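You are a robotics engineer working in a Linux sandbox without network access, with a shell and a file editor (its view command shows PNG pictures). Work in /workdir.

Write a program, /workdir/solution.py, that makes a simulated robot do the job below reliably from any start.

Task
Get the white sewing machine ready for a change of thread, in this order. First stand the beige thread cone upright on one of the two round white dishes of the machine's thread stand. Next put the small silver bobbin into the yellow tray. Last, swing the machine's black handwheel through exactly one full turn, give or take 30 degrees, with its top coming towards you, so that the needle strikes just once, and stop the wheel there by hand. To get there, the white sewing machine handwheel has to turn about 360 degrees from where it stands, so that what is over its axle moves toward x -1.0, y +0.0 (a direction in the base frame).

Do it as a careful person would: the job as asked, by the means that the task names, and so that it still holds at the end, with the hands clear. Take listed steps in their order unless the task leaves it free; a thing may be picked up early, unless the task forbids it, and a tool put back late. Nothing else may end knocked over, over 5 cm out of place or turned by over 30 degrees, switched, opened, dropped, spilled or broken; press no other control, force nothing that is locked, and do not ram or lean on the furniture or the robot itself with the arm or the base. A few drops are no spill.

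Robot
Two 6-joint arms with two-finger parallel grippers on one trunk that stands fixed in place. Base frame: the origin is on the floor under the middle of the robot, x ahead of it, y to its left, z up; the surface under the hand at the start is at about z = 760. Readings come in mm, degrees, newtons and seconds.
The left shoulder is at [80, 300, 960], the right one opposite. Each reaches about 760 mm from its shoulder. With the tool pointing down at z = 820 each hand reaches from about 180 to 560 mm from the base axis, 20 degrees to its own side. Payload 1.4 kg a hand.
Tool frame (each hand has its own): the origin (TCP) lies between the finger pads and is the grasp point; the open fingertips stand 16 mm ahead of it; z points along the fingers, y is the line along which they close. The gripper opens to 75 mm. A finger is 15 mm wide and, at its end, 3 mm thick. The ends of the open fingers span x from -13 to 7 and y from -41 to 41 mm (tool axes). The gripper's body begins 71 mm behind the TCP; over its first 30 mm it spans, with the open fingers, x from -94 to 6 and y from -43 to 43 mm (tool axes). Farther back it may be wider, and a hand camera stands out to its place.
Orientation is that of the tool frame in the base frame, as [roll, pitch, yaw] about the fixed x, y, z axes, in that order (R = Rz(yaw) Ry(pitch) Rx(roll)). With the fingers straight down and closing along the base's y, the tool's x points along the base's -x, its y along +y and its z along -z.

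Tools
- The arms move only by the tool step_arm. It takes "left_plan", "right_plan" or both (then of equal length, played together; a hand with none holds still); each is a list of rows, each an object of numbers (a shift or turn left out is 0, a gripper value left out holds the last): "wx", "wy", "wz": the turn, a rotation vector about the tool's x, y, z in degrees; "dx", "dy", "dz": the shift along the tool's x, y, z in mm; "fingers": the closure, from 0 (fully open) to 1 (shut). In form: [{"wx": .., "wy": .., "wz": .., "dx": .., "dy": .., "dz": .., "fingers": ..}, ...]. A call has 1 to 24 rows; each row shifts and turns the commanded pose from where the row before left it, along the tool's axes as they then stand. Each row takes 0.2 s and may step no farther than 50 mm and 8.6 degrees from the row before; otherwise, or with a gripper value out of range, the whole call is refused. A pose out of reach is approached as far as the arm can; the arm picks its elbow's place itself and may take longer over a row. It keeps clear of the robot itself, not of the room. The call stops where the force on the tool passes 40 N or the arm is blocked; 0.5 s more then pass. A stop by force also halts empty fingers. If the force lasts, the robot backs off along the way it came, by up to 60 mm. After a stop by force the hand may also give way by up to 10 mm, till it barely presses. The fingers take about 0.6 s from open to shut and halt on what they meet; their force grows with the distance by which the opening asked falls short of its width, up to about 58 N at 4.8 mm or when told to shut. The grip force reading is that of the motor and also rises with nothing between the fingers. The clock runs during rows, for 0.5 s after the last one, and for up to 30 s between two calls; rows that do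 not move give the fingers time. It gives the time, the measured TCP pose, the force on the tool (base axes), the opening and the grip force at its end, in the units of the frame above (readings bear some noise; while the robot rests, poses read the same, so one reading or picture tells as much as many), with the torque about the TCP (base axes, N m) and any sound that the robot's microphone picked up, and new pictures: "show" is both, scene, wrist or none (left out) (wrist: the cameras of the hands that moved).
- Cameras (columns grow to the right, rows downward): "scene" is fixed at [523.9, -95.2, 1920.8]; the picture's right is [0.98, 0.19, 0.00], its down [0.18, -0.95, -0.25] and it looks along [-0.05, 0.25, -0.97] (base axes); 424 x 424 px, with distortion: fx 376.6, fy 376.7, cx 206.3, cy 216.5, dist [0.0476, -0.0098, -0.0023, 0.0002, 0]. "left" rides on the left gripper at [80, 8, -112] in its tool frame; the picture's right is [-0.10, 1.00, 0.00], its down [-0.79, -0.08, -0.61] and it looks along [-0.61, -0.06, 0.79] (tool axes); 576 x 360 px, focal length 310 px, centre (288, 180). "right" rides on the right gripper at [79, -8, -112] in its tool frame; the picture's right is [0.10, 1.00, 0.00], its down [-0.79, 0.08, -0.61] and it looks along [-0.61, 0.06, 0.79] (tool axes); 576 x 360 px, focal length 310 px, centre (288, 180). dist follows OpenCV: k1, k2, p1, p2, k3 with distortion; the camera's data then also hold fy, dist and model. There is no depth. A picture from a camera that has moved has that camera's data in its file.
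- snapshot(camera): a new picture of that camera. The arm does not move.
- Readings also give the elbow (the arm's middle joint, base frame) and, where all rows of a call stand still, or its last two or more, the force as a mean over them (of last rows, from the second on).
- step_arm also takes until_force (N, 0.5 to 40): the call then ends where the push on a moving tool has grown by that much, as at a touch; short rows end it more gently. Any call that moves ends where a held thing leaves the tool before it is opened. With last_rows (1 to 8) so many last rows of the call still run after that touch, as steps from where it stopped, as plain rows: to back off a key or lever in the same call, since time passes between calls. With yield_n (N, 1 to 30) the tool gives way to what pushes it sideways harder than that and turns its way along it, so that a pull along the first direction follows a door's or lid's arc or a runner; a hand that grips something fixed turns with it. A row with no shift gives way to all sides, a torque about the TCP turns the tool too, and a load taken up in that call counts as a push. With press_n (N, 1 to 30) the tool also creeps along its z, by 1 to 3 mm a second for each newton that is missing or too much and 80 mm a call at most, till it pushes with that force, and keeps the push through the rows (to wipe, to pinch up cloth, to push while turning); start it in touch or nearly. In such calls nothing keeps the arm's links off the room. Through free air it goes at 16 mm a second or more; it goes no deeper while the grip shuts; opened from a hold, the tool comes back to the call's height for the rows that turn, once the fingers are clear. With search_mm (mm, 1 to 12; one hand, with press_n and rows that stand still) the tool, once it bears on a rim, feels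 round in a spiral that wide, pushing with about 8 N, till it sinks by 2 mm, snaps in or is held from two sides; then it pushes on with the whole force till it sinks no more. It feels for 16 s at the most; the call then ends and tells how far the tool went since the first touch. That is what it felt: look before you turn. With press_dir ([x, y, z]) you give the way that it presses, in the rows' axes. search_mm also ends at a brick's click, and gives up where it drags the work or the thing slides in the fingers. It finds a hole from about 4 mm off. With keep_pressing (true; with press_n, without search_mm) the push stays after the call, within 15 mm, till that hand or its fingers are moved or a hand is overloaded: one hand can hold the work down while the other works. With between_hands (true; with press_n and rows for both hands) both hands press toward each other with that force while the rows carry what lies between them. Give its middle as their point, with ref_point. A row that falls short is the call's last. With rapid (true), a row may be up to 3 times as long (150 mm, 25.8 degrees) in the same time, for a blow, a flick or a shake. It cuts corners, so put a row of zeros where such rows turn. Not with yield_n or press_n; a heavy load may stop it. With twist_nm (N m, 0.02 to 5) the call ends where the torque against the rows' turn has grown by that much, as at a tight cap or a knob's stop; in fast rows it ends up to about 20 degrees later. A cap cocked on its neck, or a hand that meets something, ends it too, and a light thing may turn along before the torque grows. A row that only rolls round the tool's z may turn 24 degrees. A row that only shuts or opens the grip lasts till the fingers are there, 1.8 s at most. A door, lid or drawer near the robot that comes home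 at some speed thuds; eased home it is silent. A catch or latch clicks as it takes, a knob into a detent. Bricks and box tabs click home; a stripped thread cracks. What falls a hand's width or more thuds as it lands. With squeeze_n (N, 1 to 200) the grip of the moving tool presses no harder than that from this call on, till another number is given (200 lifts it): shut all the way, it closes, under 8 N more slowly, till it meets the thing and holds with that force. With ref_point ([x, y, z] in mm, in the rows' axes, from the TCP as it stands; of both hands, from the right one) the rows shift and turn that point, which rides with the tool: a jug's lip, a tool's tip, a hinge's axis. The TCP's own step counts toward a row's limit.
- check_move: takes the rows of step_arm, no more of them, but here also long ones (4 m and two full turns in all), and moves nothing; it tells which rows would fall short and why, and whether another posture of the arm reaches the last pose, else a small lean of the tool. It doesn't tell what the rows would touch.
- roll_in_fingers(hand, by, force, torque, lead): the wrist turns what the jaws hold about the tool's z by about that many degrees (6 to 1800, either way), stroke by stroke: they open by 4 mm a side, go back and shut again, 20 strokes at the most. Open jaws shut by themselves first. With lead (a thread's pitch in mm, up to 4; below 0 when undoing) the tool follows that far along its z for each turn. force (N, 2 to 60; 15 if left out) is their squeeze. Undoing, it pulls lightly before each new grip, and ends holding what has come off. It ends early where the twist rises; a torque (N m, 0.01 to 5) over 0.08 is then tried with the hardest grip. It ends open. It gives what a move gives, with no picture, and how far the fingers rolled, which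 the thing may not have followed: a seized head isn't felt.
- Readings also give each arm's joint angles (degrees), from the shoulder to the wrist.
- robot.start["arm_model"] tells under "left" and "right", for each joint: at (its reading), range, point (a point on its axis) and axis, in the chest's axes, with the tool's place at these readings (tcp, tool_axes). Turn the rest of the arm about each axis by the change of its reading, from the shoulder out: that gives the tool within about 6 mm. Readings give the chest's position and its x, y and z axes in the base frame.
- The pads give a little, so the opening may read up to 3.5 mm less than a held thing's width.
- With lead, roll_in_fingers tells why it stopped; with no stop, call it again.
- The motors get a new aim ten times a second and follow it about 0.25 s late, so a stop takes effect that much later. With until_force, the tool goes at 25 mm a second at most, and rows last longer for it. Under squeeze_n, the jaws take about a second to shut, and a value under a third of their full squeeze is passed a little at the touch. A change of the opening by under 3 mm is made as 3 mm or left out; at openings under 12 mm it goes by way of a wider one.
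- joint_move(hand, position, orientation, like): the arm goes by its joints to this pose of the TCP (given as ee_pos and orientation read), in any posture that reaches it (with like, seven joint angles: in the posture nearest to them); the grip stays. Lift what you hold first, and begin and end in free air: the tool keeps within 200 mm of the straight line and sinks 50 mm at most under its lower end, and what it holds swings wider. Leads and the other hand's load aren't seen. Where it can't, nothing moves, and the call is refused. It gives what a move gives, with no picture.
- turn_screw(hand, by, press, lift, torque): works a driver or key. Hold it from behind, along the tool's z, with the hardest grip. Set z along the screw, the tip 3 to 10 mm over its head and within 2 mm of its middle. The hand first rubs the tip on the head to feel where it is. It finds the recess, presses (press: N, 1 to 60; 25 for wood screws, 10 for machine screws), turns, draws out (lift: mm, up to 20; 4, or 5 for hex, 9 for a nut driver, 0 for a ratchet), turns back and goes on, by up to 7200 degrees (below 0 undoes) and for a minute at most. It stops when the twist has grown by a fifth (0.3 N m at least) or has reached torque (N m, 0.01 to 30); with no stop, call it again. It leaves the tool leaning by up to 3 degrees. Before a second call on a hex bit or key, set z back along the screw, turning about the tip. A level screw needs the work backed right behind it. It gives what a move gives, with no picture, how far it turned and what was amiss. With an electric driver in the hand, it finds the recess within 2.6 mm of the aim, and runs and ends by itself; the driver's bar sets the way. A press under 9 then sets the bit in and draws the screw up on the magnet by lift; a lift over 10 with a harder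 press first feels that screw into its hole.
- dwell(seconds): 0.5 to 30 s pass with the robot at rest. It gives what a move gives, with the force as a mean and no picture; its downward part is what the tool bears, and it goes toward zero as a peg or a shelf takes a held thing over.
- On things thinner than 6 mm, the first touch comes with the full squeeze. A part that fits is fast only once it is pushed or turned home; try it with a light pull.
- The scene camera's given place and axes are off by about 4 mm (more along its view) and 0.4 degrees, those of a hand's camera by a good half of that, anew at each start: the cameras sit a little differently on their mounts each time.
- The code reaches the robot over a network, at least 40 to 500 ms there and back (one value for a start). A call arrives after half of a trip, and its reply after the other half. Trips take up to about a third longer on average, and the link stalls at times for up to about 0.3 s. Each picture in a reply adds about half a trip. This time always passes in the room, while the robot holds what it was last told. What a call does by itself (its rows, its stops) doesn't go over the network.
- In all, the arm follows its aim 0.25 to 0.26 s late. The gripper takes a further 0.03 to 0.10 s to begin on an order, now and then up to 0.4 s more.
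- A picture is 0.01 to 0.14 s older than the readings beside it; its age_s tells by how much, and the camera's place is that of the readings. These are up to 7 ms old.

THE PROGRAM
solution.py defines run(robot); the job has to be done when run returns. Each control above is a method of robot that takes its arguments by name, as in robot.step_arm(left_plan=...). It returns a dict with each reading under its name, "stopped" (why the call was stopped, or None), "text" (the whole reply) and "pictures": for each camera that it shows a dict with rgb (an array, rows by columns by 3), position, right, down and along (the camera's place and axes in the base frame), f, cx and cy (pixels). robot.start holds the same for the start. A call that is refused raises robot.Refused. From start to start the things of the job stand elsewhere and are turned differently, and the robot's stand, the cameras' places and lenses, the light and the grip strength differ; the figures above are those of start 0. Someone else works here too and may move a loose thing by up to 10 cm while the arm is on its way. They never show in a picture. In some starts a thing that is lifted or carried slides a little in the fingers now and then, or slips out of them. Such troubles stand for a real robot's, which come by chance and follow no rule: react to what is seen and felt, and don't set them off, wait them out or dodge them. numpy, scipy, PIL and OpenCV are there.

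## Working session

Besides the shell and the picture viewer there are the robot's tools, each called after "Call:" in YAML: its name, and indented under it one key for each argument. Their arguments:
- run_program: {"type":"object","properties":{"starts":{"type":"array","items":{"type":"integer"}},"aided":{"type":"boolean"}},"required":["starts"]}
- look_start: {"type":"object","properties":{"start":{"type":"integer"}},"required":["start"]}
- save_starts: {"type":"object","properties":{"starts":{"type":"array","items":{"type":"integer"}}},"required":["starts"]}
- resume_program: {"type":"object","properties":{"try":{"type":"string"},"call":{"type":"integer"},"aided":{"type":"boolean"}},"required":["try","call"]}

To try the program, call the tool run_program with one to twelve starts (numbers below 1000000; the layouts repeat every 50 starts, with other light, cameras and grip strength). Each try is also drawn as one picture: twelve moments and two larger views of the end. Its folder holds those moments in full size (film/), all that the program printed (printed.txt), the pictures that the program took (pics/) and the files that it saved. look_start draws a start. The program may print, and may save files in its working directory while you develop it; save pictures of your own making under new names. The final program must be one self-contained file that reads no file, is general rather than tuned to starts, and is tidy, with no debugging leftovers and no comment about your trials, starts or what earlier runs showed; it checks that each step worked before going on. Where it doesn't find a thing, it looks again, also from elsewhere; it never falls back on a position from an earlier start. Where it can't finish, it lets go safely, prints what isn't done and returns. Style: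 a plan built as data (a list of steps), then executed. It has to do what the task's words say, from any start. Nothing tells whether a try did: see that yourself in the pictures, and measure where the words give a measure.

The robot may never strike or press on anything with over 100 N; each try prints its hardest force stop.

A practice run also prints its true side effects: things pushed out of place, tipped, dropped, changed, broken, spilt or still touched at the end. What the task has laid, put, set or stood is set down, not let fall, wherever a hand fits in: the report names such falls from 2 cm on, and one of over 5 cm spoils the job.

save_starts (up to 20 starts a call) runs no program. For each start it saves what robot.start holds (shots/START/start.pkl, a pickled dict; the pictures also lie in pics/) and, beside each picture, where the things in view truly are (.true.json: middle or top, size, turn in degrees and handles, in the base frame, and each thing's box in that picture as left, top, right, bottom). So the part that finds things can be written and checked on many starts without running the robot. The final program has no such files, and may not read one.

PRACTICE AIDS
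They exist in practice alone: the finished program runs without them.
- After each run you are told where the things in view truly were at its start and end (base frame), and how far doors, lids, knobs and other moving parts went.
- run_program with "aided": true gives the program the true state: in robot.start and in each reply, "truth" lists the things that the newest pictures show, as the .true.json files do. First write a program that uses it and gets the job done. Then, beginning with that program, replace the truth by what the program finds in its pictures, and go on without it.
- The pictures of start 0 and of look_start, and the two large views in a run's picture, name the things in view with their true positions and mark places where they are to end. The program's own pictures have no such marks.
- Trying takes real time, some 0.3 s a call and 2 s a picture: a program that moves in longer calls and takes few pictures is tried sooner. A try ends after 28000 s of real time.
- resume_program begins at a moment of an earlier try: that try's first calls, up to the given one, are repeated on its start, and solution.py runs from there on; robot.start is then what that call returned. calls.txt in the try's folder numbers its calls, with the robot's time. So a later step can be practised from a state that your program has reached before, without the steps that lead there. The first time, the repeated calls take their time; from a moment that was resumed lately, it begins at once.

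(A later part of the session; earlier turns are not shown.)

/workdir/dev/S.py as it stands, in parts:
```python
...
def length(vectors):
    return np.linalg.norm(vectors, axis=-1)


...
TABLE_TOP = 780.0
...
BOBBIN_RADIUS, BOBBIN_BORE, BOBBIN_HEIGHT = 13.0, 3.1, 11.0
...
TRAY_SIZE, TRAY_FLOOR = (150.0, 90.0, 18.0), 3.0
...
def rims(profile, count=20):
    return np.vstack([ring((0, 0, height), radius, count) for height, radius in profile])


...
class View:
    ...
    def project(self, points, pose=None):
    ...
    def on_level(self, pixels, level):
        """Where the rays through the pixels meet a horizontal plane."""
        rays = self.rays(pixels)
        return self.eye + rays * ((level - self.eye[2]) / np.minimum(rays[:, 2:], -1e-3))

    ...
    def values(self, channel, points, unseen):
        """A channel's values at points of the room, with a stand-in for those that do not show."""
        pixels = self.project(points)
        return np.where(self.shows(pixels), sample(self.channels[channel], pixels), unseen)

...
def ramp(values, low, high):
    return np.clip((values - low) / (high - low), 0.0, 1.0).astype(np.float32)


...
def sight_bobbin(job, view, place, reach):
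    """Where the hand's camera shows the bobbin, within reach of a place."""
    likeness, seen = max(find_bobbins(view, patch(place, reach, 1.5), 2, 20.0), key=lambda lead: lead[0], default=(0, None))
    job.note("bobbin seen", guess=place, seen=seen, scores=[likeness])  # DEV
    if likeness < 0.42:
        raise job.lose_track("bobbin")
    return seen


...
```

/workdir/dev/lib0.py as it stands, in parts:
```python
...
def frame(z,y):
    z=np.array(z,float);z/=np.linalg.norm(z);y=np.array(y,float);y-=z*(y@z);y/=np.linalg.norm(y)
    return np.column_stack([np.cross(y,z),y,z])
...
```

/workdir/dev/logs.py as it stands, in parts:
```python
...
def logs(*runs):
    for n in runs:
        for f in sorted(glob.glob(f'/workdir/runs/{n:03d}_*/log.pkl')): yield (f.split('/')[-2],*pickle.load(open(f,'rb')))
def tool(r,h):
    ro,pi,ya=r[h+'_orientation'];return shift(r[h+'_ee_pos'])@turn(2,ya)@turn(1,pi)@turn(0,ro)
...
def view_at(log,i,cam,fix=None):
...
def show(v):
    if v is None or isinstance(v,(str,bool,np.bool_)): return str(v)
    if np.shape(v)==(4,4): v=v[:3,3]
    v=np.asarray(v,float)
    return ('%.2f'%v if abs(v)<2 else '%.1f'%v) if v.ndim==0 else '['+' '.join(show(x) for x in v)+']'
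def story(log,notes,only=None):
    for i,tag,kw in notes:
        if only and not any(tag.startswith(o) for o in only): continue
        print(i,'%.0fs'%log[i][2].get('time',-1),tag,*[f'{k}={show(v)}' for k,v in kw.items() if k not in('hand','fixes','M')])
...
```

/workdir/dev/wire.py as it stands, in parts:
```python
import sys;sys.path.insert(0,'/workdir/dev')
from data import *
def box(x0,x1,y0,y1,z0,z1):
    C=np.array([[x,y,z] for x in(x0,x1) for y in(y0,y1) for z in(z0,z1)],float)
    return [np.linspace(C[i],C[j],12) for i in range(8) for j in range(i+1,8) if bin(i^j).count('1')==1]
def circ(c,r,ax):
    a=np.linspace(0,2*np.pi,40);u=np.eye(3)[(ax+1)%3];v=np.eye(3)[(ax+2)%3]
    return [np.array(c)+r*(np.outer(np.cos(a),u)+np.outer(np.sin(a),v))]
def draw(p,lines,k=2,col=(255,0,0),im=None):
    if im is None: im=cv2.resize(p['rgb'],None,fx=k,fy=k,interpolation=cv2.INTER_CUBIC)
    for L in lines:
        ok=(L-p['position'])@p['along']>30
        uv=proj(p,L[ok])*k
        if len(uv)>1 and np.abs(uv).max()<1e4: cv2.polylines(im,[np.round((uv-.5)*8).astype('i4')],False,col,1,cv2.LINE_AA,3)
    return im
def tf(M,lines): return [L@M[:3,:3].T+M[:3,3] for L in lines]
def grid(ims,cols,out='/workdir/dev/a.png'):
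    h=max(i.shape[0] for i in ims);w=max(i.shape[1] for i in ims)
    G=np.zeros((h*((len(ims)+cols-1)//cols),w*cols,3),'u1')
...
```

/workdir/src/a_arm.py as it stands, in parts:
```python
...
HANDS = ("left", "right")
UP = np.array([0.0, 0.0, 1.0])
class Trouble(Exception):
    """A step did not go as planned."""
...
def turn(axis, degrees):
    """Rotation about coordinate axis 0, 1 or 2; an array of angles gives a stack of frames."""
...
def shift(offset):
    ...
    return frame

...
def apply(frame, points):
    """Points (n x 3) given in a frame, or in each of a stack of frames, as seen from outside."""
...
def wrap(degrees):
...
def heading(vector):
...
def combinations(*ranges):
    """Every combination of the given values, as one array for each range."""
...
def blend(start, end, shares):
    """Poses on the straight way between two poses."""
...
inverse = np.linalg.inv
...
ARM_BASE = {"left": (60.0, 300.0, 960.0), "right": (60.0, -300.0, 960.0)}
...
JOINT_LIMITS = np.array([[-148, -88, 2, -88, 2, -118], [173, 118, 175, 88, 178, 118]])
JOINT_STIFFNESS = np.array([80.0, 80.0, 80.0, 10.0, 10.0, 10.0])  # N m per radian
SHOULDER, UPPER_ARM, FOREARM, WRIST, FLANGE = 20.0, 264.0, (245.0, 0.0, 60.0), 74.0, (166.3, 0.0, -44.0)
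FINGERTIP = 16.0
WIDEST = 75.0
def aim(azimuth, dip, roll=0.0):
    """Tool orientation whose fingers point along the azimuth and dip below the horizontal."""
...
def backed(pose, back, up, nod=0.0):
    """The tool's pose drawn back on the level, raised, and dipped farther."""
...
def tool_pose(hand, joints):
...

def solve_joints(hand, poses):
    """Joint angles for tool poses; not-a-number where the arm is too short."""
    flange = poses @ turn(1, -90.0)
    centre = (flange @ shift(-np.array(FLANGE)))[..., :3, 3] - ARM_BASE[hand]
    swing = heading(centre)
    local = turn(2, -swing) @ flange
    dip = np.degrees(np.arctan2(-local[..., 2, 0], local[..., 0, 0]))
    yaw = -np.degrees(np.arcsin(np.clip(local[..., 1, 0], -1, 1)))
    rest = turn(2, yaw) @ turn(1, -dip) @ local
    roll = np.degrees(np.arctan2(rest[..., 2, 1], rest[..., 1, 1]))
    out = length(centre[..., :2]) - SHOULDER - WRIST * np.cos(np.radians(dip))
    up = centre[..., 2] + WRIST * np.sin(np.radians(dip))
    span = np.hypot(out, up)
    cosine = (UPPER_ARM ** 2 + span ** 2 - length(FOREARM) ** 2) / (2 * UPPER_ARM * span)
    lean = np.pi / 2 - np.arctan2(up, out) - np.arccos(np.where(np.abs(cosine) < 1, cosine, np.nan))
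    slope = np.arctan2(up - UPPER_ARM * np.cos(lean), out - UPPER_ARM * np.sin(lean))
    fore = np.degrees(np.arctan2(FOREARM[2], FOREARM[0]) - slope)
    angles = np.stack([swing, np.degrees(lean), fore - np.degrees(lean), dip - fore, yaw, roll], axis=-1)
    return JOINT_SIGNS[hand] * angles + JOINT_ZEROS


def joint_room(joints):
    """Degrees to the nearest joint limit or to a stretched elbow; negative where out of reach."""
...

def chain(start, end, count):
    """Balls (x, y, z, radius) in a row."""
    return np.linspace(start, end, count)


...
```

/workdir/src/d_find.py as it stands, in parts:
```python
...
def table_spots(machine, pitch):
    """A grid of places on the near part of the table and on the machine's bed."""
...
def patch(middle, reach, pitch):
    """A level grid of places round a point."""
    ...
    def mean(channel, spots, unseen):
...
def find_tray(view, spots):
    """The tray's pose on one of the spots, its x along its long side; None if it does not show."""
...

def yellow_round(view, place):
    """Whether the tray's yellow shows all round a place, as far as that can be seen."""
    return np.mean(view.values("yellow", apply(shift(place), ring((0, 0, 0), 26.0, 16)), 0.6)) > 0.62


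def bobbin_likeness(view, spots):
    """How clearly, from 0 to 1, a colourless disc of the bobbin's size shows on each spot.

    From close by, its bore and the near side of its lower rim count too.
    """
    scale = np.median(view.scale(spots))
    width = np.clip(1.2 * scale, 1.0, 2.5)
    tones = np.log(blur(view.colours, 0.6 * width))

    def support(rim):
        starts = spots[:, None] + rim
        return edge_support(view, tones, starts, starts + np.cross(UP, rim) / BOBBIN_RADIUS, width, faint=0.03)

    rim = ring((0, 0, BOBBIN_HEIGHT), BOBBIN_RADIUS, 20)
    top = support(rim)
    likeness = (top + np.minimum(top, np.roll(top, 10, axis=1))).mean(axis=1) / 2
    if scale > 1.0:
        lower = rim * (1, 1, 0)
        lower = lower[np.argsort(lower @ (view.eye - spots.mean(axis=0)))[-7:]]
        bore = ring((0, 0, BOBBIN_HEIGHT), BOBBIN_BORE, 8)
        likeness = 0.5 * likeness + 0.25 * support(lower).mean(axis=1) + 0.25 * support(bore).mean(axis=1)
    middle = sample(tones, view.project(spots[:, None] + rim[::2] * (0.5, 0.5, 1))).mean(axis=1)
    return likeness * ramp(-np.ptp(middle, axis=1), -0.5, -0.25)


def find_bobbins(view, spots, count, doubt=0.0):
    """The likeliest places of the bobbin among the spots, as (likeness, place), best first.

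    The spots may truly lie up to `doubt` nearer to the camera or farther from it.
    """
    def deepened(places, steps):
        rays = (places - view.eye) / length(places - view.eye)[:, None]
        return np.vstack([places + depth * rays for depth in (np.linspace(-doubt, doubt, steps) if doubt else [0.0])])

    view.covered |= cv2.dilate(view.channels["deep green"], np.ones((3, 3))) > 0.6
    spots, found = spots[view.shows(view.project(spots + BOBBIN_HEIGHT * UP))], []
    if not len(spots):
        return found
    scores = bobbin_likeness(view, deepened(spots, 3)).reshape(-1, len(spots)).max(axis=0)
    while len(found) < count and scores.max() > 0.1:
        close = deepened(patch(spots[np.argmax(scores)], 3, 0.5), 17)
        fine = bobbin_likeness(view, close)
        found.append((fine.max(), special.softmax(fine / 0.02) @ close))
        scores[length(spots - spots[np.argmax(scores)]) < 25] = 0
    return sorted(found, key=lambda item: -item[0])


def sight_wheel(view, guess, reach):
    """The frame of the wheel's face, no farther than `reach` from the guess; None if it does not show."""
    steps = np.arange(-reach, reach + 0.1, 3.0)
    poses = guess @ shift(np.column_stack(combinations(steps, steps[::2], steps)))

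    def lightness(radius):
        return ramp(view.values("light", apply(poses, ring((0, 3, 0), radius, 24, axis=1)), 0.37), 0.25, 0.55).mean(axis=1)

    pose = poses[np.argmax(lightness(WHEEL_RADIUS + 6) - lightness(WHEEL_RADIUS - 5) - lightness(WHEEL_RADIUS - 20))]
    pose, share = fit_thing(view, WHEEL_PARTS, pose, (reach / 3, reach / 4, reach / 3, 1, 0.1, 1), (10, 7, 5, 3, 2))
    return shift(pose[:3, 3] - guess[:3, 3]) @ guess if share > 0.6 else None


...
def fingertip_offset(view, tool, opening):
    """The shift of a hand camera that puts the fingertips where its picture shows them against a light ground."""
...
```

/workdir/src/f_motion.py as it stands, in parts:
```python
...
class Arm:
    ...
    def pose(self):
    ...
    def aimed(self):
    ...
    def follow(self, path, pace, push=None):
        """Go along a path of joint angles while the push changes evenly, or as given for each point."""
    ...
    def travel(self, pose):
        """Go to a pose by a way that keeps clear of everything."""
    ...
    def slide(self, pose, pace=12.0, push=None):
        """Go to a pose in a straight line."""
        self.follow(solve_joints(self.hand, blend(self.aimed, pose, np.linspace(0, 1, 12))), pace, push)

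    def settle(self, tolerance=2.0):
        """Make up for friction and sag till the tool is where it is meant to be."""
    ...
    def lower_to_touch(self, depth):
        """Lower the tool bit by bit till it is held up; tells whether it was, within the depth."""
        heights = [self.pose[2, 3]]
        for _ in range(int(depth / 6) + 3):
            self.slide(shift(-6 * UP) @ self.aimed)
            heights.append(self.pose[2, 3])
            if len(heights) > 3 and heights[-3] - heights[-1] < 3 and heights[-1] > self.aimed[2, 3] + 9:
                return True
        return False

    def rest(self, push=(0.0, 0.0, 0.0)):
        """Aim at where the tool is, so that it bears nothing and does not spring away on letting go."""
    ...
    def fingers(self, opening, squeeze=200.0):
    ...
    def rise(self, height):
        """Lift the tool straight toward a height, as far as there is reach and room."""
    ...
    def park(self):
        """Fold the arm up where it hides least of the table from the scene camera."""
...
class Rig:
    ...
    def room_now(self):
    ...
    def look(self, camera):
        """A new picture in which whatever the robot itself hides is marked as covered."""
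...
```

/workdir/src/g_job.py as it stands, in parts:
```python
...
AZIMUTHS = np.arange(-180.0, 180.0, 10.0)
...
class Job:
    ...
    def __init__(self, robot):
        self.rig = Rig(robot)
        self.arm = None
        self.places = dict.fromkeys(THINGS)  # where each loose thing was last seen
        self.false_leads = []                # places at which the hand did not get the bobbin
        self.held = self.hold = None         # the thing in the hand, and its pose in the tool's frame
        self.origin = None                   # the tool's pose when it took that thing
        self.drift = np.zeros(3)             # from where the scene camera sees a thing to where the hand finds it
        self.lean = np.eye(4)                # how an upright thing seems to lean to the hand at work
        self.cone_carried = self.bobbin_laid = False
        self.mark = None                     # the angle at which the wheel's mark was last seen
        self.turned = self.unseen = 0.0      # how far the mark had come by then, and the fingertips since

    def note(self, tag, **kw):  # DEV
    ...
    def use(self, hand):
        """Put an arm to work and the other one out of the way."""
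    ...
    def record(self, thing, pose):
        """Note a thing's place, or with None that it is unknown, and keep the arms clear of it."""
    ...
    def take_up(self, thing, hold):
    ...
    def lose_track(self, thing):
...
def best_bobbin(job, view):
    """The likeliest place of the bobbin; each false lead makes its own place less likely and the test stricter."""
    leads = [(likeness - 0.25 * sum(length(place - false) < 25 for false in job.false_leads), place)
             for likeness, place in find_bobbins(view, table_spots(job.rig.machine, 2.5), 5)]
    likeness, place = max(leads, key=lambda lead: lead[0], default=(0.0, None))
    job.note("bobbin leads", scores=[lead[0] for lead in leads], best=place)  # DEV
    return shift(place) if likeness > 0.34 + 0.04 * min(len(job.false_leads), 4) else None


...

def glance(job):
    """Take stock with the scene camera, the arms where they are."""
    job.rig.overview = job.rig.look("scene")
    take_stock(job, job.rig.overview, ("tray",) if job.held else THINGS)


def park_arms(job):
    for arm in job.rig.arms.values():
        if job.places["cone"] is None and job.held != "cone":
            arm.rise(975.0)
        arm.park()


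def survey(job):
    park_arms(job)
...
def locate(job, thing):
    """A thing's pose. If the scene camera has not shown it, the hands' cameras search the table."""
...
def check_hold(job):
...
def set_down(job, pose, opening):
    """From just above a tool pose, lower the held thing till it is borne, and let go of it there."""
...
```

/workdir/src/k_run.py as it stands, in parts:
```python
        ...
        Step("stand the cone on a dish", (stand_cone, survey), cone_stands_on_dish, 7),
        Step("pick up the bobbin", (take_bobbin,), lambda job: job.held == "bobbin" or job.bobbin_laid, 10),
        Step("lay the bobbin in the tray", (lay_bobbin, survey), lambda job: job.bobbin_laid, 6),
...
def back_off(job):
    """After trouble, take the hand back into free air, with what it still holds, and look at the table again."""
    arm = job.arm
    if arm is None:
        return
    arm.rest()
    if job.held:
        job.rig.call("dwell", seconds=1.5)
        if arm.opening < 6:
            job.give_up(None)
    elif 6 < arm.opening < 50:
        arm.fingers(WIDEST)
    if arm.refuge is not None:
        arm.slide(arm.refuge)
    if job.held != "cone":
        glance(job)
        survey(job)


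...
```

View /workdir/dev/a.png

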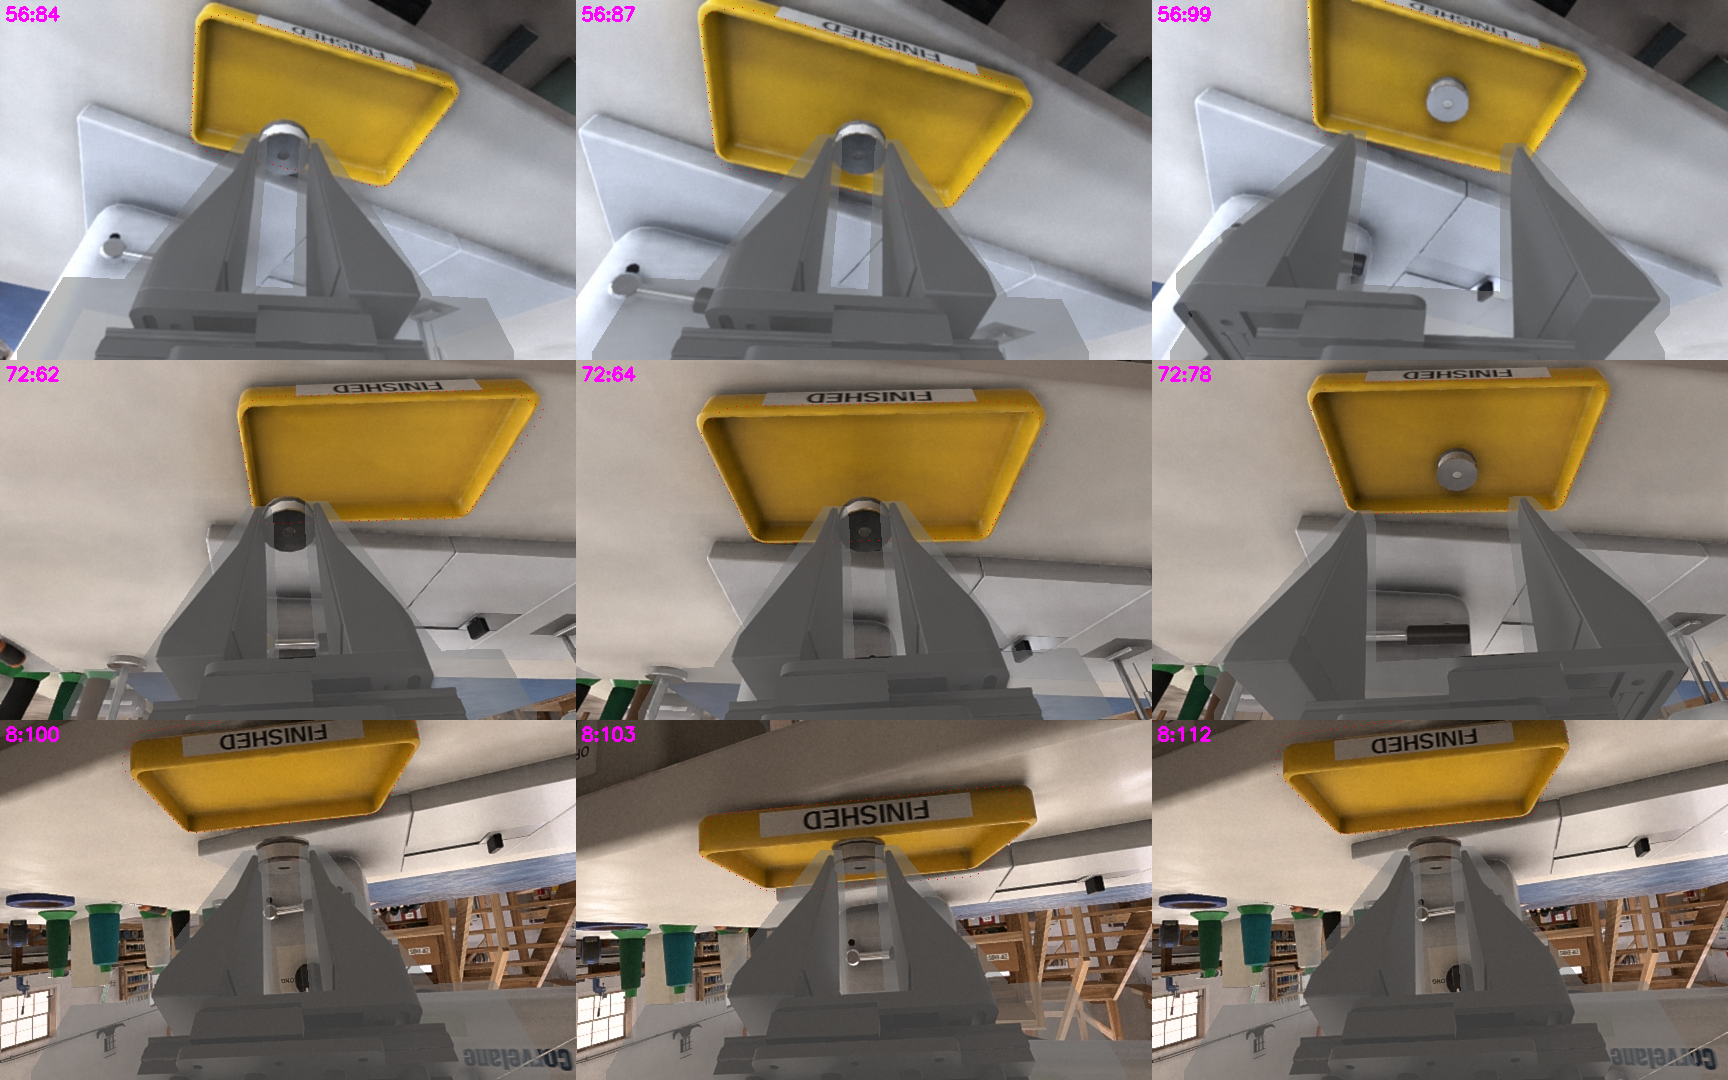

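```bash
cd /workdir/dev && cat > t_mv.py <<'E'
from logs import *
# when did things move?
for name,log,notes in logs(*[int(a) for a in sys.argv[1:] if a.isdigit()]):
    last={};out=[]
    for i,(c,kw,r) in enumerate(log):
        for x in r.get('truth',[]) or []:
            p=x.get('middle') or x.get('top')
            if p is None: continue
            p=np.array(p,float);n=x['name']
            if n in last and length(p-last[n][1])>2.5 and (sys.argv[-1].isdigit() or sys.argv[-1] in n): out.append('%s %d-%d %s'%(n[:14],last[n][0],i,show(p-last[n][1])))
            last[n]=(i,p)
    print(name,'; '.join(out))
E
python t_mv.py 15 21 tray; python - <<'E'
import sys;sys.path[:0]=['/workdir/dev']
from logs import *
for name,log,notes in logs(21):
    if name.endswith('t72'):
        print([ (i,x['top']) for i,(c,k,r) in enumerate(log) for x in r.get('truth',[]) if 'tray' in x['name']][:30])
        story(log,notes,['stock','tray','down'])
        for i in range(60,80): 
            r=log[i][2];print(i,log[i][0],r.get('left_ee_pos'),r.get('left_opening'),r.get('left_ft_force'))
E
```

```text
015_start1 finished tray 95-96 [-3.0 1.00 0.00]
015_start2 
015_start3 finished tray 52-53 [2.0 -2.0 0.00]; finished tray 74-75 [-6.0 0.00 0.00]
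015_start4 
015_start5 finished tray 63-64 [6.0 5.0 0.00]
015_start6 
015_start7 
015_start9 finished tray 66-67 [3.0 -2.0 0.00]
021_start2 
021_start20 finished tray 82-83 [-5.0 -3.0 0.00]
021_start3 
021_start31 
021_start49 
021_start56 
021_start72 finished tray 73-74 [-1.00 7.0 0.00]
021_start8 finished tray 105-106 [-3.0 3.0 0.00]Traceback (most recent call last):
  File "<stdin>", line 5, in <module>
KeyError: 'top'
```

```bash
cd /workdir/dev && python - <<'E'
import sys;sys.path[:0]=['/workdir/dev']
from logs import *
for name,log,notes in logs(15,21):
    rng={'021_start72':(62,78),'021_start20':(76,86),'015_start5':(58,68),'021_start8':(100,108),'015_start3':(48,56)}.get(name)
    if rng:
        print(name,[ (i,x['top']) for i,(c,k,r) in enumerate(log) for x in r.get('truth',[]) if 'finished tray' in x['name']][:1])
        for i in range(*rng): 
            r=log[i][2];kw=log[i][1];h='left' if 'left_plan' in kw else 'right' if 'right_plan' in kw else None
            print(i,log[i][0],h and (r.get(h+'_ee_pos'),r.get(h+'_opening'),r.get(h+'_ft_force'),len(kw[h+'_plan']),kw[h+'_plan'][0].get('fingers'),kw.get('squeeze_n')),[x['top'] for x in r.get('truth',[]) if 'finished tray' in x['name']],[x.get('middle') for x in r.get('truth',[]) if 'bobbin'==x['name']])
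E
```

```text
015_start3 [(0, [325.0, 267.0, 783.0])]
48 step_arm ([361.1, 172.0, 824.9], 56.1, [0.6, -1.2, 0.9], 1, None, None) [[325.0, 267.0, 783.0]] [None]
49 snapshot None [[325.0, 267.0, 783.0]] [None]
50 step_arm ([364.6, 172.1, 812.2], 56.1, [-4.0, 0.5, 3.5], 2, None, None) [[325.0, 267.0, 783.0]] [None]
51 step_arm ([364.6, 172.0, 812.2], 56.1, [-4.2, 1.9, 3.4], 1, None, None) [[325.0, 267.0, 783.0]] [None]
52 step_arm ([365.0, 171.7, 812.2], 56.1, [-3.7, 2.3, 3.3], 1, None, None) [[325.0, 267.0, 783.0]] [None]
53 step_arm ([367.4, 170.7, 812.3], 56.1, [0.6, -1.1, 2.4], 1, None, None) [[327.0, 265.0, 783.0]] [None]
54 step_arm ([369.0, 170.0, 812.3], 56.1, [-1.9, -0.4, 4.3], 1, None, None) [[328.0, 264.0, 783.0]] [None]
55 step_arm ([369.1, 170.2, 812.0], 56.1, [1.1, -2.0, 8.9], 1, None, None) [[328.0, 264.0, 783.0]] [None]
015_start5 [(0, [265.0, 192.0, 783.0])]
58 step_arm ([268.9, 185.9, 815.2], 24.3, [1.5, -0.3, 0.2], 7, None, None) [[265.0, 192.0, 783.0]] [None]
59 step_arm ([269.2, 184.6, 810.2], 24.3, [-0.9, 0.7, 0.8], 1, None, None) [[265.0, 192.0, 783.0]] [None]
60 step_arm ([271.6, 183.6, 805.2], 24.3, [-3.5, 1.8, 2.3], 1, None, None) [[265.0, 192.0, 783.0]] [None]
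61 step_arm ([270.9, 183.4, 803.7], 24.3, [-1.6, 0.5, 7.9], 1, None, None) [[265.0, 192.0, 783.0]] [None]
62 step_arm ([271.0, 183.6, 802.9], 24.3, [-3.7, 1.8, 13.0], 1, None, None) [[265.0, 192.0, 783.0]] [None]
63 step_arm ([271.4, 183.7, 804.4], 24.3, [-0.3, -1.0, 0.5], 2, None, None) [[265.0, 192.0, 783.0]] [None]
64 step_arm ([270.3, 183.6, 804.8], 42.3, [-0.5, 0.4, 2.1], 1, 0.43999999999999995, 200.0) [[271.0, 197.0, 783.0]] [None]
65 step_arm ([266.6, 185.3, 819.3], 42.3, [1.8, 0.5, -3.5], 3, None, None) [[271.0, 197.0, 783.0]] [None]
66 step_arm ([265.3, 191.4, 866.6], 42.3, [0.3, -0.8, -2.6], 6, None, None) [[271.0, 197.0, 783.0]] [None]
67 step_arm ([265.9, 191.1, 868.3], 75.0, [0.2, -1.3, -1.7], 1, 0.0, 200.0) [[271.0, 197.0, 783.0]] [None]
021_start20 [(0, [283.0, 175.0, 783.0])]
76 step_arm ([278.0, 186.8, 810.0], 24.9, [0.2, 0.5, 1.7], 1, None, None) [[283.0, 175.0, 783.0]] [None]
77 step_arm ([278.2, 186.9, 804.2], 24.9, [-0.5, -0.7, 2.0], 1, None, None) [[283.0, 175.0, 783.0]] [None]
78 step_arm ([277.7, 186.9, 800.0], 24.9, [0.6, -0.5, 5.5], 1, None, None) [[283.0, 175.0, 783.0]] [None]
79 step_arm ([277.6, 186.6, 799.7], 24.9, [-1.3, 2.0, 10.5], 1, None, None) [[283.0, 175.0, 783.0]] [None]
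80 step_arm ([277.3, 186.3, 799.5], 24.9, [-2.5, 1.0, 20.2], 1, None, None) [[283.0, 175.0, 783.0]] [None]
81 step_arm ([277.7, 186.5, 800.3], 24.9, [1.8, 0.0, 3.0], 3, None, None) [[283.0, 175.0, 783.0]] [None]
82 step_arm ([277.9, 186.7, 800.3], 25.2, [0.6, -0.6, 1.0], 1, 1.0, 4.0) [[283.0, 175.0, 783.0]] [None]
83 step_arm ([279.4, 186.7, 800.5], 42.3, [-0.6, 0.4, 1.6], 1, 0.43999999999999995, 200.0) [[278.0, 172.0, 783.0]] [None]
84 step_arm ([275.3, 189.8, 815.5], 42.3, [-2.0, -0.4, -3.3], 3, None, None) [[278.0, 172.0, 783.0]] [None]
85 step_arm ([273.0, 194.7, 865.3], 42.3, [-0.3, -0.7, -1.5], 6, None, None) [[278.0, 172.0, 783.0]] [None]
021_start72 [(42, [330.0, 457.0, 783.0])]
62 snapshot None [[330.0, 457.0, 783.0]] [None]
63 step_arm ([323.2, 471.2, 839.8], 24.6, [-2.2, -2.6, 0.7], 7, None, None) [[330.0, 457.0, 783.0]] [None]
64 snapshot None [[330.0, 457.0, 783.0]] [None]
65 step_arm ([330.5, 473.4, 826.6], 24.6, [-3.7, -2.0, 0.7], 2, None, None) [[330.0, 457.0, 783.0]] [None]
66 step_arm ([333.5, 475.5, 823.5], 24.6, [-1.5, -0.3, 2.4], 1, None, None) [[330.0, 457.0, 783.0]] [None]
67 step_arm ([335.9, 476.9, 818.0], 24.6, [-0.6, 0.0, 1.8], 1, None, None) [[330.0, 457.0, 783.0]] [None]
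68 step_arm ([334.9, 476.7, 812.5], 24.6, [0.0, 0.9, 2.7], 1, None, None) [[330.0, 457.0, 783.0]] [None]
69 step_arm ([335.1, 476.4, 809.9], 24.6, [1.0, 3.1, 3.1], 1, None, None) [[330.0, 457.0, 783.0]] [None]
70 step_arm ([335.2, 477.2, 808.1], 24.6, [-0.6, -0.4, 9.1], 1, None, None) [[330.0, 457.0, 783.0]] [None]
71 step_arm ([335.6, 477.0, 807.5], 24.6, [-1.4, 0.4, 13.5], 1, None, None) [[330.0, 457.0, 783.0]] [None]
72 step_arm ([335.3, 477.4, 809.4], 24.6, [-1.3, -0.5, 3.1], 2, None, None) [[330.0, 457.0, 783.0]] [None]
73 step_arm ([335.3, 477.4, 809.4], 24.9, [-1.0, -1.6, 3.3], 1, 1.0, 4.0) [[330.0, 457.0, 783.0]] [None]
74 step_arm ([335.8, 476.8, 809.5], 41.8, [-0.5, -0.9, 2.8], 1, 0.43999999999999995, 200.0) [[329.0, 464.0, 783.0]] [None]
75 step_arm ([333.2, 474.8, 822.1], 41.8, [3.4, 2.5, -2.7], 3, None, None) [[329.0, 464.0, 783.0]] [None]
76 step_arm ([319.6, 471.6, 869.0], 41.8, [0.7, -0.5, -3.2], 6, None, None) [[329.0, 464.0, 783.0]] [None]
77 step_arm ([319.9, 472.0, 869.3], 74.8, [1.0, -0.6, -2.6], 1, 0.0, 200.0) [[329.0, 464.0, 783.0]] [None]
021_start8 [(0, [630.0, 168.0, 783.0])]
100 snapshot None [[630.0, 168.0, 783.0]] [None]
101 step_arm ([615.1, 193.6, 812.9], 24.1, [0.4, 1.0, 2.4], 6, None, None) [[630.0, 168.0, 783.0]] [None]
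102 step_arm ([612.8, 190.9, 805.5], 24.1, [-9.6, 0.8, 2.1], 1, None, None) [[630.0, 168.0, 783.0]] [None]
103 snapshot None [[630.0, 168.0, 783.0]] [None]
104 step_arm ([613.1, 192.2, 805.9], 24.1, [1.4, -0.2, 0.3], 1, None, None) [[630.0, 168.0, 783.0]] [None]
105 dwell None [[630.0, 168.0, 783.0]] [None]
106 step_arm ([605.4, 207.4, 841.1], 24.1, [-0.3, -1.2, -1.8], 6, None, None) [[627.0, 171.0, 783.0]] [None]
107 snapshot None [[627.0, 171.0, 783.0]] [None]
```

```bash
cd /workdir && cp -r src dev/src_v2 && python - <<'E'
import re
def sub(f,a,b,n=1):
    s=open(f).read();assert s.count(a)>=1,(f,a);open(f,'w').write(s.replace(a,b) if n==0 else s.replace(a,b,n))
A='src/a_arm.py'
sub(A,'''# N m per radian
''','''# N m per radian
JOINT_SLACK = np.array([0.25, 0.85, 0.6, 0.65, 0.6, 0.4])         # how far friction may hold a joint back
''')
sub(A,'''def solve_joints(hand, poses):
    """Joint angles for tool poses; not-a-number where the arm is too short."""''','''def solve_joints(hand, poses, shortfall=0.0):
    """Joint angles for tool poses; not-a-number where the stretched arm misses them by more than the shortfall."""''')
sub(A,'''    lean = np.pi / 2 - np.arctan2(up, out) - np.arccos(np.where(np.abs(cosine) < 1, cosine, np.nan))
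''','''    cosine = np.where(span < UPPER_ARM + length(FOREARM) + shortfall, np.clip(cosine, -1, 1), np.nan)
    lean = np.pi / 2 - np.arctan2(up, out) - np.arccos(cosine)
''')
sub(A,'''def chain(start''','''def vertical_slack(hand, joints):
    """How far friction alone may hold the tool above its command."""
    heights = tool_pose(hand, joints + np.vstack([np.zeros(6), np.diag(JOINT_SLACK)]))[:, 2, 3]
    return np.abs(heights[1:] - heights[0]).sum()


def chain(start''')
F='src/f_motion.py'
sub(F,"self.follow(solve_joints(self.hand, blend(self.aimed, pose, np.linspace(0, 1, 12))), pace, push)","self.follow(solve_joints(self.hand, blend(self.aimed, pose, np.linspace(0, 1, 12)), 12.0), pace, push)")
sub(F,'''        """Lower the tool bit by bit till it is held up; tells whether it was, within the depth."""
        heights = [self.pose[2, 3]]
        for _ in range(int(depth / 6) + 3):
            self.slide(shift(-6 * UP) @ self.aimed)
            heights.append(self.pose[2, 3])
            if len(heights) > 3 and heights[-3] - heights[-1] < 3 and heights[-1] > self.aimed[2, 3] + 9:
                return True
''','''        """Lower the tool bit by bit till more than friction holds it up; tells whether it did, within the depth."""
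        heights, lag = [self.pose[2, 3]], 5.0 + vertical_slack(self.hand, self.target)
        for _ in range(int(3 * depth / lag) + 6):
            self.slide(shift(-lag / 3 * UP) @ self.aimed)
            heights.append(self.pose[2, 3])
            resting = len(heights) > 2 and heights[-3] - heights[-1] < lag / 6
            if resting and heights[-1] > tool_pose(self.hand, self.target + self.trim)[2, 3] + lag:
                return True
''')
D='src/d_find.py'
s=open(D).read()
i=s.index('def yellow_round');j=s.index('def bobbin_likeness')
s=s[:i]+s[j:]
s=s.replace('''    The spots may truly lie up to `doubt` nearer to the camera or farther from it.
    """
    def deepened(places, steps):
        rays = (places - view.eye) / length(places - view.eye)[:, None]
        return np.vstack([places + depth * rays for depth in (np.linspace(-doubt, doubt, steps) if doubt else [0.0])])
''','''    What shows at a spot may truly lie up to `doubt` higher or lower.
    """
    def deepened(places, steps):
        rays = (places - view.eye) / (places - view.eye)[:, 2:]
        return np.vstack([places + rise * rays for rise in (np.linspace(-doubt, doubt, steps) if doubt else [0.0])])
''')
s=s.replace('''def sight_wheel(''','''def bobbin_shows_in_tray(view, guess):
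    tray = find_tray(view, patch(guess[:3, 3], 60.0, 6.0))
    floor = np.column_stack(combinations(np.arange(-58.0, 59.0, 1.5), np.arange(-28.0, 29.0, 1.5), [TRAY_FLOOR]))
    return tray is not None and any(likeness > 0.36 for likeness, _ in find_bobbins(view, apply(tray, floor), 1, 5.0))


def sight_wheel(''')
open(D,'w').write(s)
G='src/g_job.py'
sub(G,'''        self.false_leads = []                # places at which the hand did not get the bobbin
''','''        self.false_leads = []                # places at which the hand's camera did not find the bobbin
        self.failed_grips = []               # the hand and azimuth of each try that did not get it
''')
sub(G,'''    """The likeliest place of the bobbin; each false lead makes its own place less likely and the test stricter."""
    leads = [(likeness - 0.25 * sum(length(place - false) < 25 for false in job.false_leads), place)
             for likeness, place in find_bobbins(view, table_spots(job.rig.machine, 2.5), 5)]
''','''    """The likeliest place of the bobbin within reach.

    The bed, which has round parts of its own, is less likely, as is a false lead; each of those makes the test stricter.
    """
    spots = table_spots(job.rig.machine, 2.5)
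    spots = spots[spatial.distance.cdist(spots, list(ARM_BASE.values())).min(axis=1) < 740]
    leads = [(likeness - 0.25 * (place[2] > TABLE_TOP + 9)
              - 0.15 * sum(length(place - false) < 25 for false in job.false_leads), place)
             for likeness, place in find_bobbins(view, spots, 5)]
''')
sub(G,"0.34 + 0.04 * min","0.34 + 0.03 * min")
sub(G,'''def park_arms(job):
    for arm in job.rig.arms.values():
        if job.places["cone"] is None and job.held != "cone":
            arm.rise(975.0)
        arm.park()
''','''def park_arms(job):
    """Park the arms, but for one that holds something; they rise first if they may be near an unseen cone."""
    for arm in job.rig.arms.values():
        if not (job.held and arm is job.arm):
            if job.places["cone"] is None and job.held != "cone":
                arm.rise(975.0)
            arm.park()
''')
E
cat > src/i_bobbin.py <<'E'


# ---------------------------------------------------------------- the bobbin
# The fingertips go down on the table on either side of it and pinch its rims.

PINCH = shift([3.0, 0.0, 5.0 - FINGERTIP])  # from the middle of the pinched bobbin to the tool
PICK_OPENING, LAY_OPENING = 56.0, 42.0


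def top_grip(place, azimuth, dip):
    return shift(place + 7.0 * UP) @ aim(azimuth, dip) @ PINCH


def hovering(grip, distance):
    """The tool drawn back along its fingers, so that the hand's camera still sees the place."""
    return shift(0.2 * distance * UP) @ grip @ shift([0, 0, -0.8 * distance])


def top_grip_eases(job, hand, place, dip, opening):
    """For each azimuth, the ease of a grip at a place, with reach to spare."""
    grips, outward = top_grip(place, AZIMUTHS, dip), place - ARM_BASE[hand]
    stages = np.stack([hovering(grips, distance) for distance in (0.0, 30.0, 70.0)], axis=1)
    ease = job.rig.room_now().ease(hand, stages, opening, touching=("table",), ignoring=("bobbin",))
    stretched = joint_room(solve_joints(hand, shift(20.0 * outward / length(outward)) @ grips)) < 0
    return np.minimum(ease, 0.7) - 0.3 * stretched - 0.001 * np.abs(wrap(AZIMUTHS - heading(outward)))


def best_pinching(job, hand, place, dip):
    """The ease and the azimuth of the best grip that has nothing dark under its fingertips and has not failed yet."""
    eases = top_grip_eases(job, hand, place, dip, PICK_OPENING)
    tips = np.column_stack(combinations((-12, 6), np.array([-0.7, -0.5, 0.5, 0.7]) * PICK_OPENING, [FINGERTIP]))
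    ground = job.rig.overview.values("light", apply(top_grip(place, AZIMUTHS, dip), tips), 1.0)
    eases -= 1 - ramp(ground, 0.3, 0.5).mean(axis=1)
    for failed_hand, azimuth in job.failed_grips:
        eases -= 0.12 * (failed_hand == hand) * (np.abs(wrap(AZIMUTHS - azimuth)) < 25)
    return eases.max(), AZIMUTHS[np.argmax(eases)]


def best_laying(job, hand, tray, dip):
    """The ease of laying down a bobbin taken at that dip, and the tool's pose for it in the tray's frame."""
    options = []
    for offset, change in zip(*combinations((0.0, -25.0, 25.0), (0.0, -10.0, 10.0, -20.0, 20.0))):
        place = apply(tray, [(offset, 0, TRAY_FLOOR)])[0]
        eases = top_grip_eases(job, hand, place, dip + change, LAY_OPENING) - 0.004 * abs(offset) - 0.012 * abs(change)
        options.append((eases.max(), inverse(tray) @ top_grip(place, AZIMUTHS[np.argmax(eases)], dip + change)))
        if options[0][0] > 0.4:
            break
    return max(options, key=lambda option: option[0])


def choose_bobbin_grip(job, place, tray):
    options = []
    for hand in HANDS:
        for dip in (100.0, 90.0, 80.0, 70.0, 60.0, 50.0):
            picking, azimuth = best_pinching(job, hand, place, dip)
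            if picking > -0.5:
                laying = best_laying(job, hand, tray, dip)[0]
                options.append((min(picking, laying + 0.2) - 0.005 * abs(dip - 80), hand, azimuth, dip))
    score, *choice = max(options, default=(-1.0,))
    job.note("bobbin grip", best=score, choice=" ".join(map(str, choice)))  # DEV
    if score < -0.5:
        raise Trouble("neither arm reaches both the bobbin and the tray")
    return choice


def sight_bobbin(job, view, place, reach, doubt):
    """Where the hand's camera shows the bobbin, within reach of a place whose height is in that much doubt."""
    likeness, seen = next(iter(find_bobbins(view, patch(place, reach, 1.5), 2, doubt)), (0.0, None))
    job.note("bobbin seen", guess=place, seen=seen, scores=[likeness], reach=reach, doubt=doubt)  # DEV
    if likeness < 0.37:
        raise job.lose_track("bobbin")
    return seen


def straddle_bobbin(job, place, azimuth, dip):
    """Put the open fingertips down on either side of the bobbin; gives its place as seen from there."""
    arm, goal = job.arm, place
    for _ in range(3):
        arm.slide(backed(top_grip(goal, azimuth, dip), 0.0, 12.0))
        arm.settle(1.5)
        arm.lower_to_touch(30.0)
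        arm.rest()
        view, level = job.rig.look(arm.hand), apply(arm.pose, [(2.0, 0.0, FINGERTIP)])[0, 2] - 2.0
        top = view.on_level(view.project(place + BOBBIN_HEIGHT * UP), level + BOBBIN_HEIGHT)[0]
        place = sight_bobbin(job, view, top - BOBBIN_HEIGHT * UP, 18.0, 4.0)
        miss = (place - (arm.pose @ inverse(PINCH))[:3, 3]) * (1, 1, 0)
        ahead, aside, _ = miss @ turn(2, azimuth)[:3, :3]
        job.note("table", ahead=ahead, aside=aside, level=level, z=place[2] - level, goal=goal[2] - level)  # DEV
        if abs(ahead) < 4.5 and abs(aside) < 10:
            break
        goal = goal + 0.8 * miss
        arm.slide(backed(arm.aimed, 0.0, 14.0))
    else:
        raise Trouble("the fingertips do not come down beside the bobbin")
    return place


def take_bobbin(job):
    rig, tray, place = job.rig, locate(job, "tray"), locate(job, "bobbin")[:3, 3]
    job.false_leads.append(place)
    job.record("bobbin", None)
    hand, azimuth, dip = choose_bobbin_grip(job, place, tray)
    job.failed_grips.append((hand, azimuth))
    arm = job.use(hand)
    arm.travel(hovering(top_grip(place, azimuth, dip), 70.0))
    arm.fingers(PICK_OPENING)
    arm.settle(4.0)
    view = rig.look(hand)
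    offset = fingertip_offset(view, arm.pose, arm.opening)
    if offset is not None:
        view.pose, rig.camera_fixes[hand] = view.pose @ shift(offset), rig.camera_fixes[hand] @ shift(offset)
    place = sight_bobbin(job, view, place, 45.0, 16.0)
    job.false_leads.pop()
    arm.slide(hovering(top_grip(place, azimuth, dip), 28.0))
    arm.settle()
    place = straddle_bobbin(job, sight_bobbin(job, rig.look(hand), place, 18.0, 12.0), azimuth, dip)
    arm.fingers(0.0, 20.0)
    job.note("bobbin gripped", opening=arm.opening)  # DEV
    if not 8 < arm.opening < 30:
        raise job.lose_track("bobbin")
    job.origin, job.failed_grips = arm.pose, []
    job.take_up("bobbin", inverse(arm.pose) @ shift(place))
    arm.slide(backed(arm.aimed, 8.0, 40.0))
    arm.refuge = None
    check_hold(job)


def sight_tray(job, tray, reach):
    """Where the hand's camera shows the tray, within reach of a pose, and how far its ends are from that."""
    seen = find_tray(job.rig.look(job.arm.hand), patch(tray[:3, 3], reach, 6.0))
    job.note("tray seen", tray=tray, seen=seen, opening=job.arm.opening)  # DEV
    if seen is None:
        raise job.lose_track("tray")
    seen = seen if seen[:3, 0] @ tray[:3, 0] > 0 else seen @ turn(2, 180.0)
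    return seen, length(apply(seen - tray, [(-60, 0, 0), (60, 0, 0)])).max()


def hover_over_tray(job):
    """Carry the bobbin over the tray. Gives the tray's pose as the hand sees it and the laying pose in its frame."""
    arm = job.arm
    for _ in range(3):
        tray = locate(job, "tray")
        ease, grip = best_laying(job, arm.hand, tray, np.degrees(np.arctan2(-job.hold[2, 2], -job.hold[0, 2])))
        job.note("laying", ease=ease, grip=grip, dip=np.degrees(np.arcsin(-grip[2, 2])))  # DEV
        arm.travel(hovering(tray @ grip, 70.0))
        arm.settle(4.0)
        check_hold(job)
        seen, moved = sight_tray(job, tray, 120.0)
        if moved < 40:
            return seen, grip
        job.record("tray", shift((TABLE_TOP - seen[2, 3]) * UP) @ seen)
    raise job.lose_track("tray")


def lay_bobbin(job):
    rig, arm = job.rig, job.arm
    tray, grip = hover_over_tray(job)
    arm.slide(backed(tray @ grip, 5.0, 32.0))
    arm.settle(3.0)
    if sight_tray(job, tray, 30.0)[1] > 25:
        raise job.lose_track("tray")
    set_down(job, tray @ grip, LAY_OPENING)
    arm.slide(backed(arm.aimed, 0.0, 30.0), push=np.zeros(3))
    arm.slide(hovering(arm.aimed, 45.0))
    arm.fingers(WIDEST)
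    job.bobbin_laid = bobbin_shows_in_tray(rig.look(arm.hand), tray)
    job.note("laid", ok=job.bobbin_laid)  # DEV
    if not job.bobbin_laid:
        arm.park()
        job.bobbin_laid = bobbin_shows_in_tray(rig.look("scene"), tray)
    if not job.bobbin_laid:
        raise Trouble("the bobbin does not show in the tray")
E
python - <<'E'
def sub(f,a,b,n=1):
    s=open(f).read();assert s.count(a)>=1,(f,a);open(f,'w').write(s.replace(a,b,n))
K='/workdir/src/k_run.py'
sub(K,'or job.bobbin_laid, 10)','or job.bobbin_laid, 14)')
sub(K,'''    if job.held != "cone":
        glance(job)
        survey(job)
''','''    glance(job)
    survey(job)
''')
E
cd dev; python build.py; cat > t_bob2.py <<'E'
from logs import *
import time
for name,log,notes in logs(*map(int,sys.argv[1:])):
    n=0;print(name)
    for i,tag,kw in notes:
        if tag=='bobbin seen' and n<7:
            n+=1
            v,r=view_at(log,i,kw['hand'],kw['fixes'][kw['hand']]);t0=time.time()
            T=tool(r,kw['hand']);level=apply(T,[(2,0,16)])[0,2]-2
            attable=any(t=='table' and j==i for j,t,_ in notes)
            g=kw['guess']
            if attable: g=v.on_level(v.project(g+11*UP),level+11)[0]-11*UP
            f=find_bobbins(v,patch(g,18 if attable else 45,1.5),2,4. if attable else 16.)
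            print('  ',i,'T' if attable else ' ','old',show(kw['seen']),show(kw['scores']),'new',show(f[0][1]),show([x[0] for x in f]),'level %.1f'%level,'in tool',apply(inverse(T),[f[0][1]+5.5*UP])[0],'%.1fs'%(time.time()-t0))
E
python t_bob2.py 21
```

```text
021_start2
   41   old [333.0 -100.6 788.4] [0.79] new [333.9 -99.8 787.0] [0.79 0.17] level 847.9 in tool [-2.8 -4.2 75.2] 0.4s
   44   old [334.7 -98.6 784.4] [0.71] new [334.7 -98.6 784.4] [0.71 0.25] level 814.9 in tool [-4.1 -0.6 44.5] 0.4s
   52 T old [334.9 -95.9 782.6] [0.58] new [335.3 -95.3 781.7] [0.60 0.23] level 779.6 in tool [-6.2  0.8 11.8] 0.2s
   73   old [285.8 77.8 796.5] [0.87] new [286.2 77.9 795.7] [0.87 0.31] level 847.8 in tool [-1.5  4.3 65.9] 0.4s
021_start20
   56   old [264.0 10.7 780.0] [0.78] new [263.1 12.5 782.9] [0.78 0.23] level 850.6 in tool [-0.4  6.3 81.6] 0.4s
   59   old [263.8 13.9 784.0] [0.80] new [264.6 12.2 782.2] [0.80 0.21] level 807.7 in tool [-0.4  0.8 38.8] 0.4s
   67 T old [265.0 11.3 782.2] [0.78] new [265.7 9.3 780.3] [0.78 0.31] level 779.1 in tool [-7.  -1.  12.9] 0.2s
   87   old [279.2 179.8 784.2] [0.84] new [278.7 180.7 785.9] [0.84 0.28] level 847.9 in tool [-2.3 -1.7 76. ] 0.4s
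021_start3
   47   old [368.1 171.9 782.2] [0.79] new [368.8 171.0 780.4] [0.79 0.26] level 849.2 in tool [ 9.3  2.8 81. ] 0.4s
   50   old [356.9 178.6 769.4] [0.27] new [335.3 183.8 777.5] [0.30 0.25] level 809.2 in tool [ 27.1 -23.7  40. ] 0.4s
   59   old [308.0 103.2 765.0] [0.75] new [303.0 106.3 774.1] [0.75 0.30] level 848.4 in tool [-1.4  8.2 88.5] 0.4s
   61   old [302.8 106.6 780.7] [0.80] new [305.0 105.0 777.4] [0.80 0.32] level 792.4 in tool [-0.4  0.4 28.1] 0.4s
   73 T old [297.2 108.5 786.3] [0.81] new [304.7 103.6 777.9] [0.80 0.33] level 777.3 in tool [-1.3 -0.6 12.5] 0.2s
   83 T old [308.0 101.5 774.0] [0.76] new [305.4 103.1 776.8] [0.76 0.34] level 777.2 in tool [-15.2  -0.7  16.1] 0.2s
   94 T old [302.7 105.7 781.6] [0.81] new [305.5 103.6 777.8] [0.81 0.32] level 777.4 in tool [ 1.9  0.1 12. ] 0.2s
021_start31
   44   old [454.0 -114.0 792.7] [0.78] new [455.2 -115.6 790.5] [0.77 0.18] level 847.4 in tool [-5.1 -6.2 75.6] 0.4s
   47   old [453.6 -114.9 790.9] [0.79] new [453.9 -115.3 790.5] [0.79 0.20] level 819.4 in tool [-0.6 -1.3 44. ] 0.3s
   55 T old [458.0 -119.2 784.9] [0.64] new [458.0 -119.2 785.1] [0.66 0.25] level 784.5 in tool [-9.4  1.4 15.8] 0.2s
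   64   old [455.1 -115.3 790.9] [0.77] new [455.3 -115.8 790.3] [0.77 0.23] level 848.7 in tool [-5.3 -8.7 77.4] 0.4s
   67   old [453.1 -114.3 790.9] [0.79] new [455.1 -116.4 788.2] [0.79 0.20] level 816.5 in tool [-0.1 -1.4 43.1] 0.4s
   76 T old [458.6 -119.1 784.9] [0.60] new [458.9 -119.5 784.7] [0.61 0.24] level 783.7 in tool [-10.6   0.5  15.8] 0.2s
   86   old [454.0 -113.9 792.6] [0.77] new [456.2 -116.7 789.1] [0.77 0.17] level 846.0 in tool [-7.6 -6.4 76.3] 0.4s
021_start49
   42   old [412.9 -394.1 777.8] [0.40] new [411.9 -393.9 779.7] [0.38 0.31] level 850.1 in tool [15.  -8.6 81.7] 0.4s
   50   old [413.6 -394.9 775.6] [0.39] new [411.7 -394.7 779.0] [0.37 0.25] level 850.8 in tool [ 13.3 -10.6  83.4] 0.4s
021_start56
   41   old [350.6 -245.5 790.4] [0.62] new [355.9 -243.7 783.1] [0.62 0.20] level 849.3 in tool [-7.2  5.2 81.3] 0.4s
   43   old [352.9 -245.0 784.4] [0.66] new [353.2 -244.9 783.8] [0.66 0.22] level 817.9 in tool [-2.3 -0.8 47.8] 0.4s
   51 T old [361.2 -245.7 775.2] [0.62] new [356.8 -245.9 779.7] [0.63 0.23] level 779.8 in tool [-6.1 -1.8 14. ] 0.2s
   64 T old [354.0 -246.8 781.0] [0.73] new [354.0 -246.8 781.0] [0.73 0.25] level 779.9 in tool [ 5.  -0.7 10.8] 0.2s
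   77 T old [351.7 -248.5 784.7] [0.62] new [355.0 -247.5 780.9] [0.62 0.21] level 780.0 in tool [ 1.6 -0.3 11.6] 0.2s
   99   old [337.6 118.2 776.4] [0.72] new [330.7 114.7 788.9] [0.72 0.32] level 852.2 in tool [-0.5  7.3 77.2] 0.4s
021_start72
   45   old [379.9 121.0 790.1] [0.77] new [380.5 120.6 789.2] [0.77 0.21] level 848.9 in tool [ -9.9 -15.9  75.1] 0.4s
   49   old [375.9 119.7 786.1] [0.56] new [372.2 122.8 791.5] [0.56 0.26] level 815.9 in tool [ 4.  -1.8 36.9] 0.4s
   57 T old [377.1 119.3 780.6] [0.74] new [377.1 119.5 780.8] [0.75 0.19] level 781.4 in tool [-3.4 -0.3 14. ] 0.2s
   78   old [348.8 487.8 792.2] [0.80] new [348.7 488.0 792.5] [0.80] level 851.6 in tool [-5.2 10.3 77.7] 0.3s
021_start8
   41   old [544.1 -97.0 770.1] [0.57] new [543.2 -96.4 770.7] [0.57 0.38] level 835.1 in tool [17.2  2.6 82.6] 0.4s
   44   old [549.8 -101.6 769.1] [0.69] new [550.3 -102.4 768.9] [0.69 0.43] level 790.8 in tool [-4.1  1.4 45.1] 0.4s
   52 T old [561.1 -113.4 767.3] [0.74] new [550.4 -102.7 771.9] [0.72 0.50] level 774.5 in tool [ 4.9  0.  12.2] 0.2s
   61 T old [559.0 -111.2 768.2] [0.74] new [552.0 -104.3 771.5] [0.72 0.42] level 774.0 in tool [ 8.1 -0.4  9.3] 0.2s
   72 T old [555.8 -109.7 769.2] [0.71] new [542.5 -96.4 776.1] [0.65 0.46] level 779.2 in tool [18.3  1.6  1.2] 0.2s
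   83   old [534.4 -90.6 770.1] [0.57] new [534.7 -90.7 769.8] [0.57 0.28] level 835.7 in tool [16.6  1.2 85.2] 0.4s
   86   old [536.1 -91.5 772.1] [0.72] new [538.3 -93.5 770.9] [0.72 0.44] level 789.9 in tool [-2.7  2.  40.2] 0.4s
```

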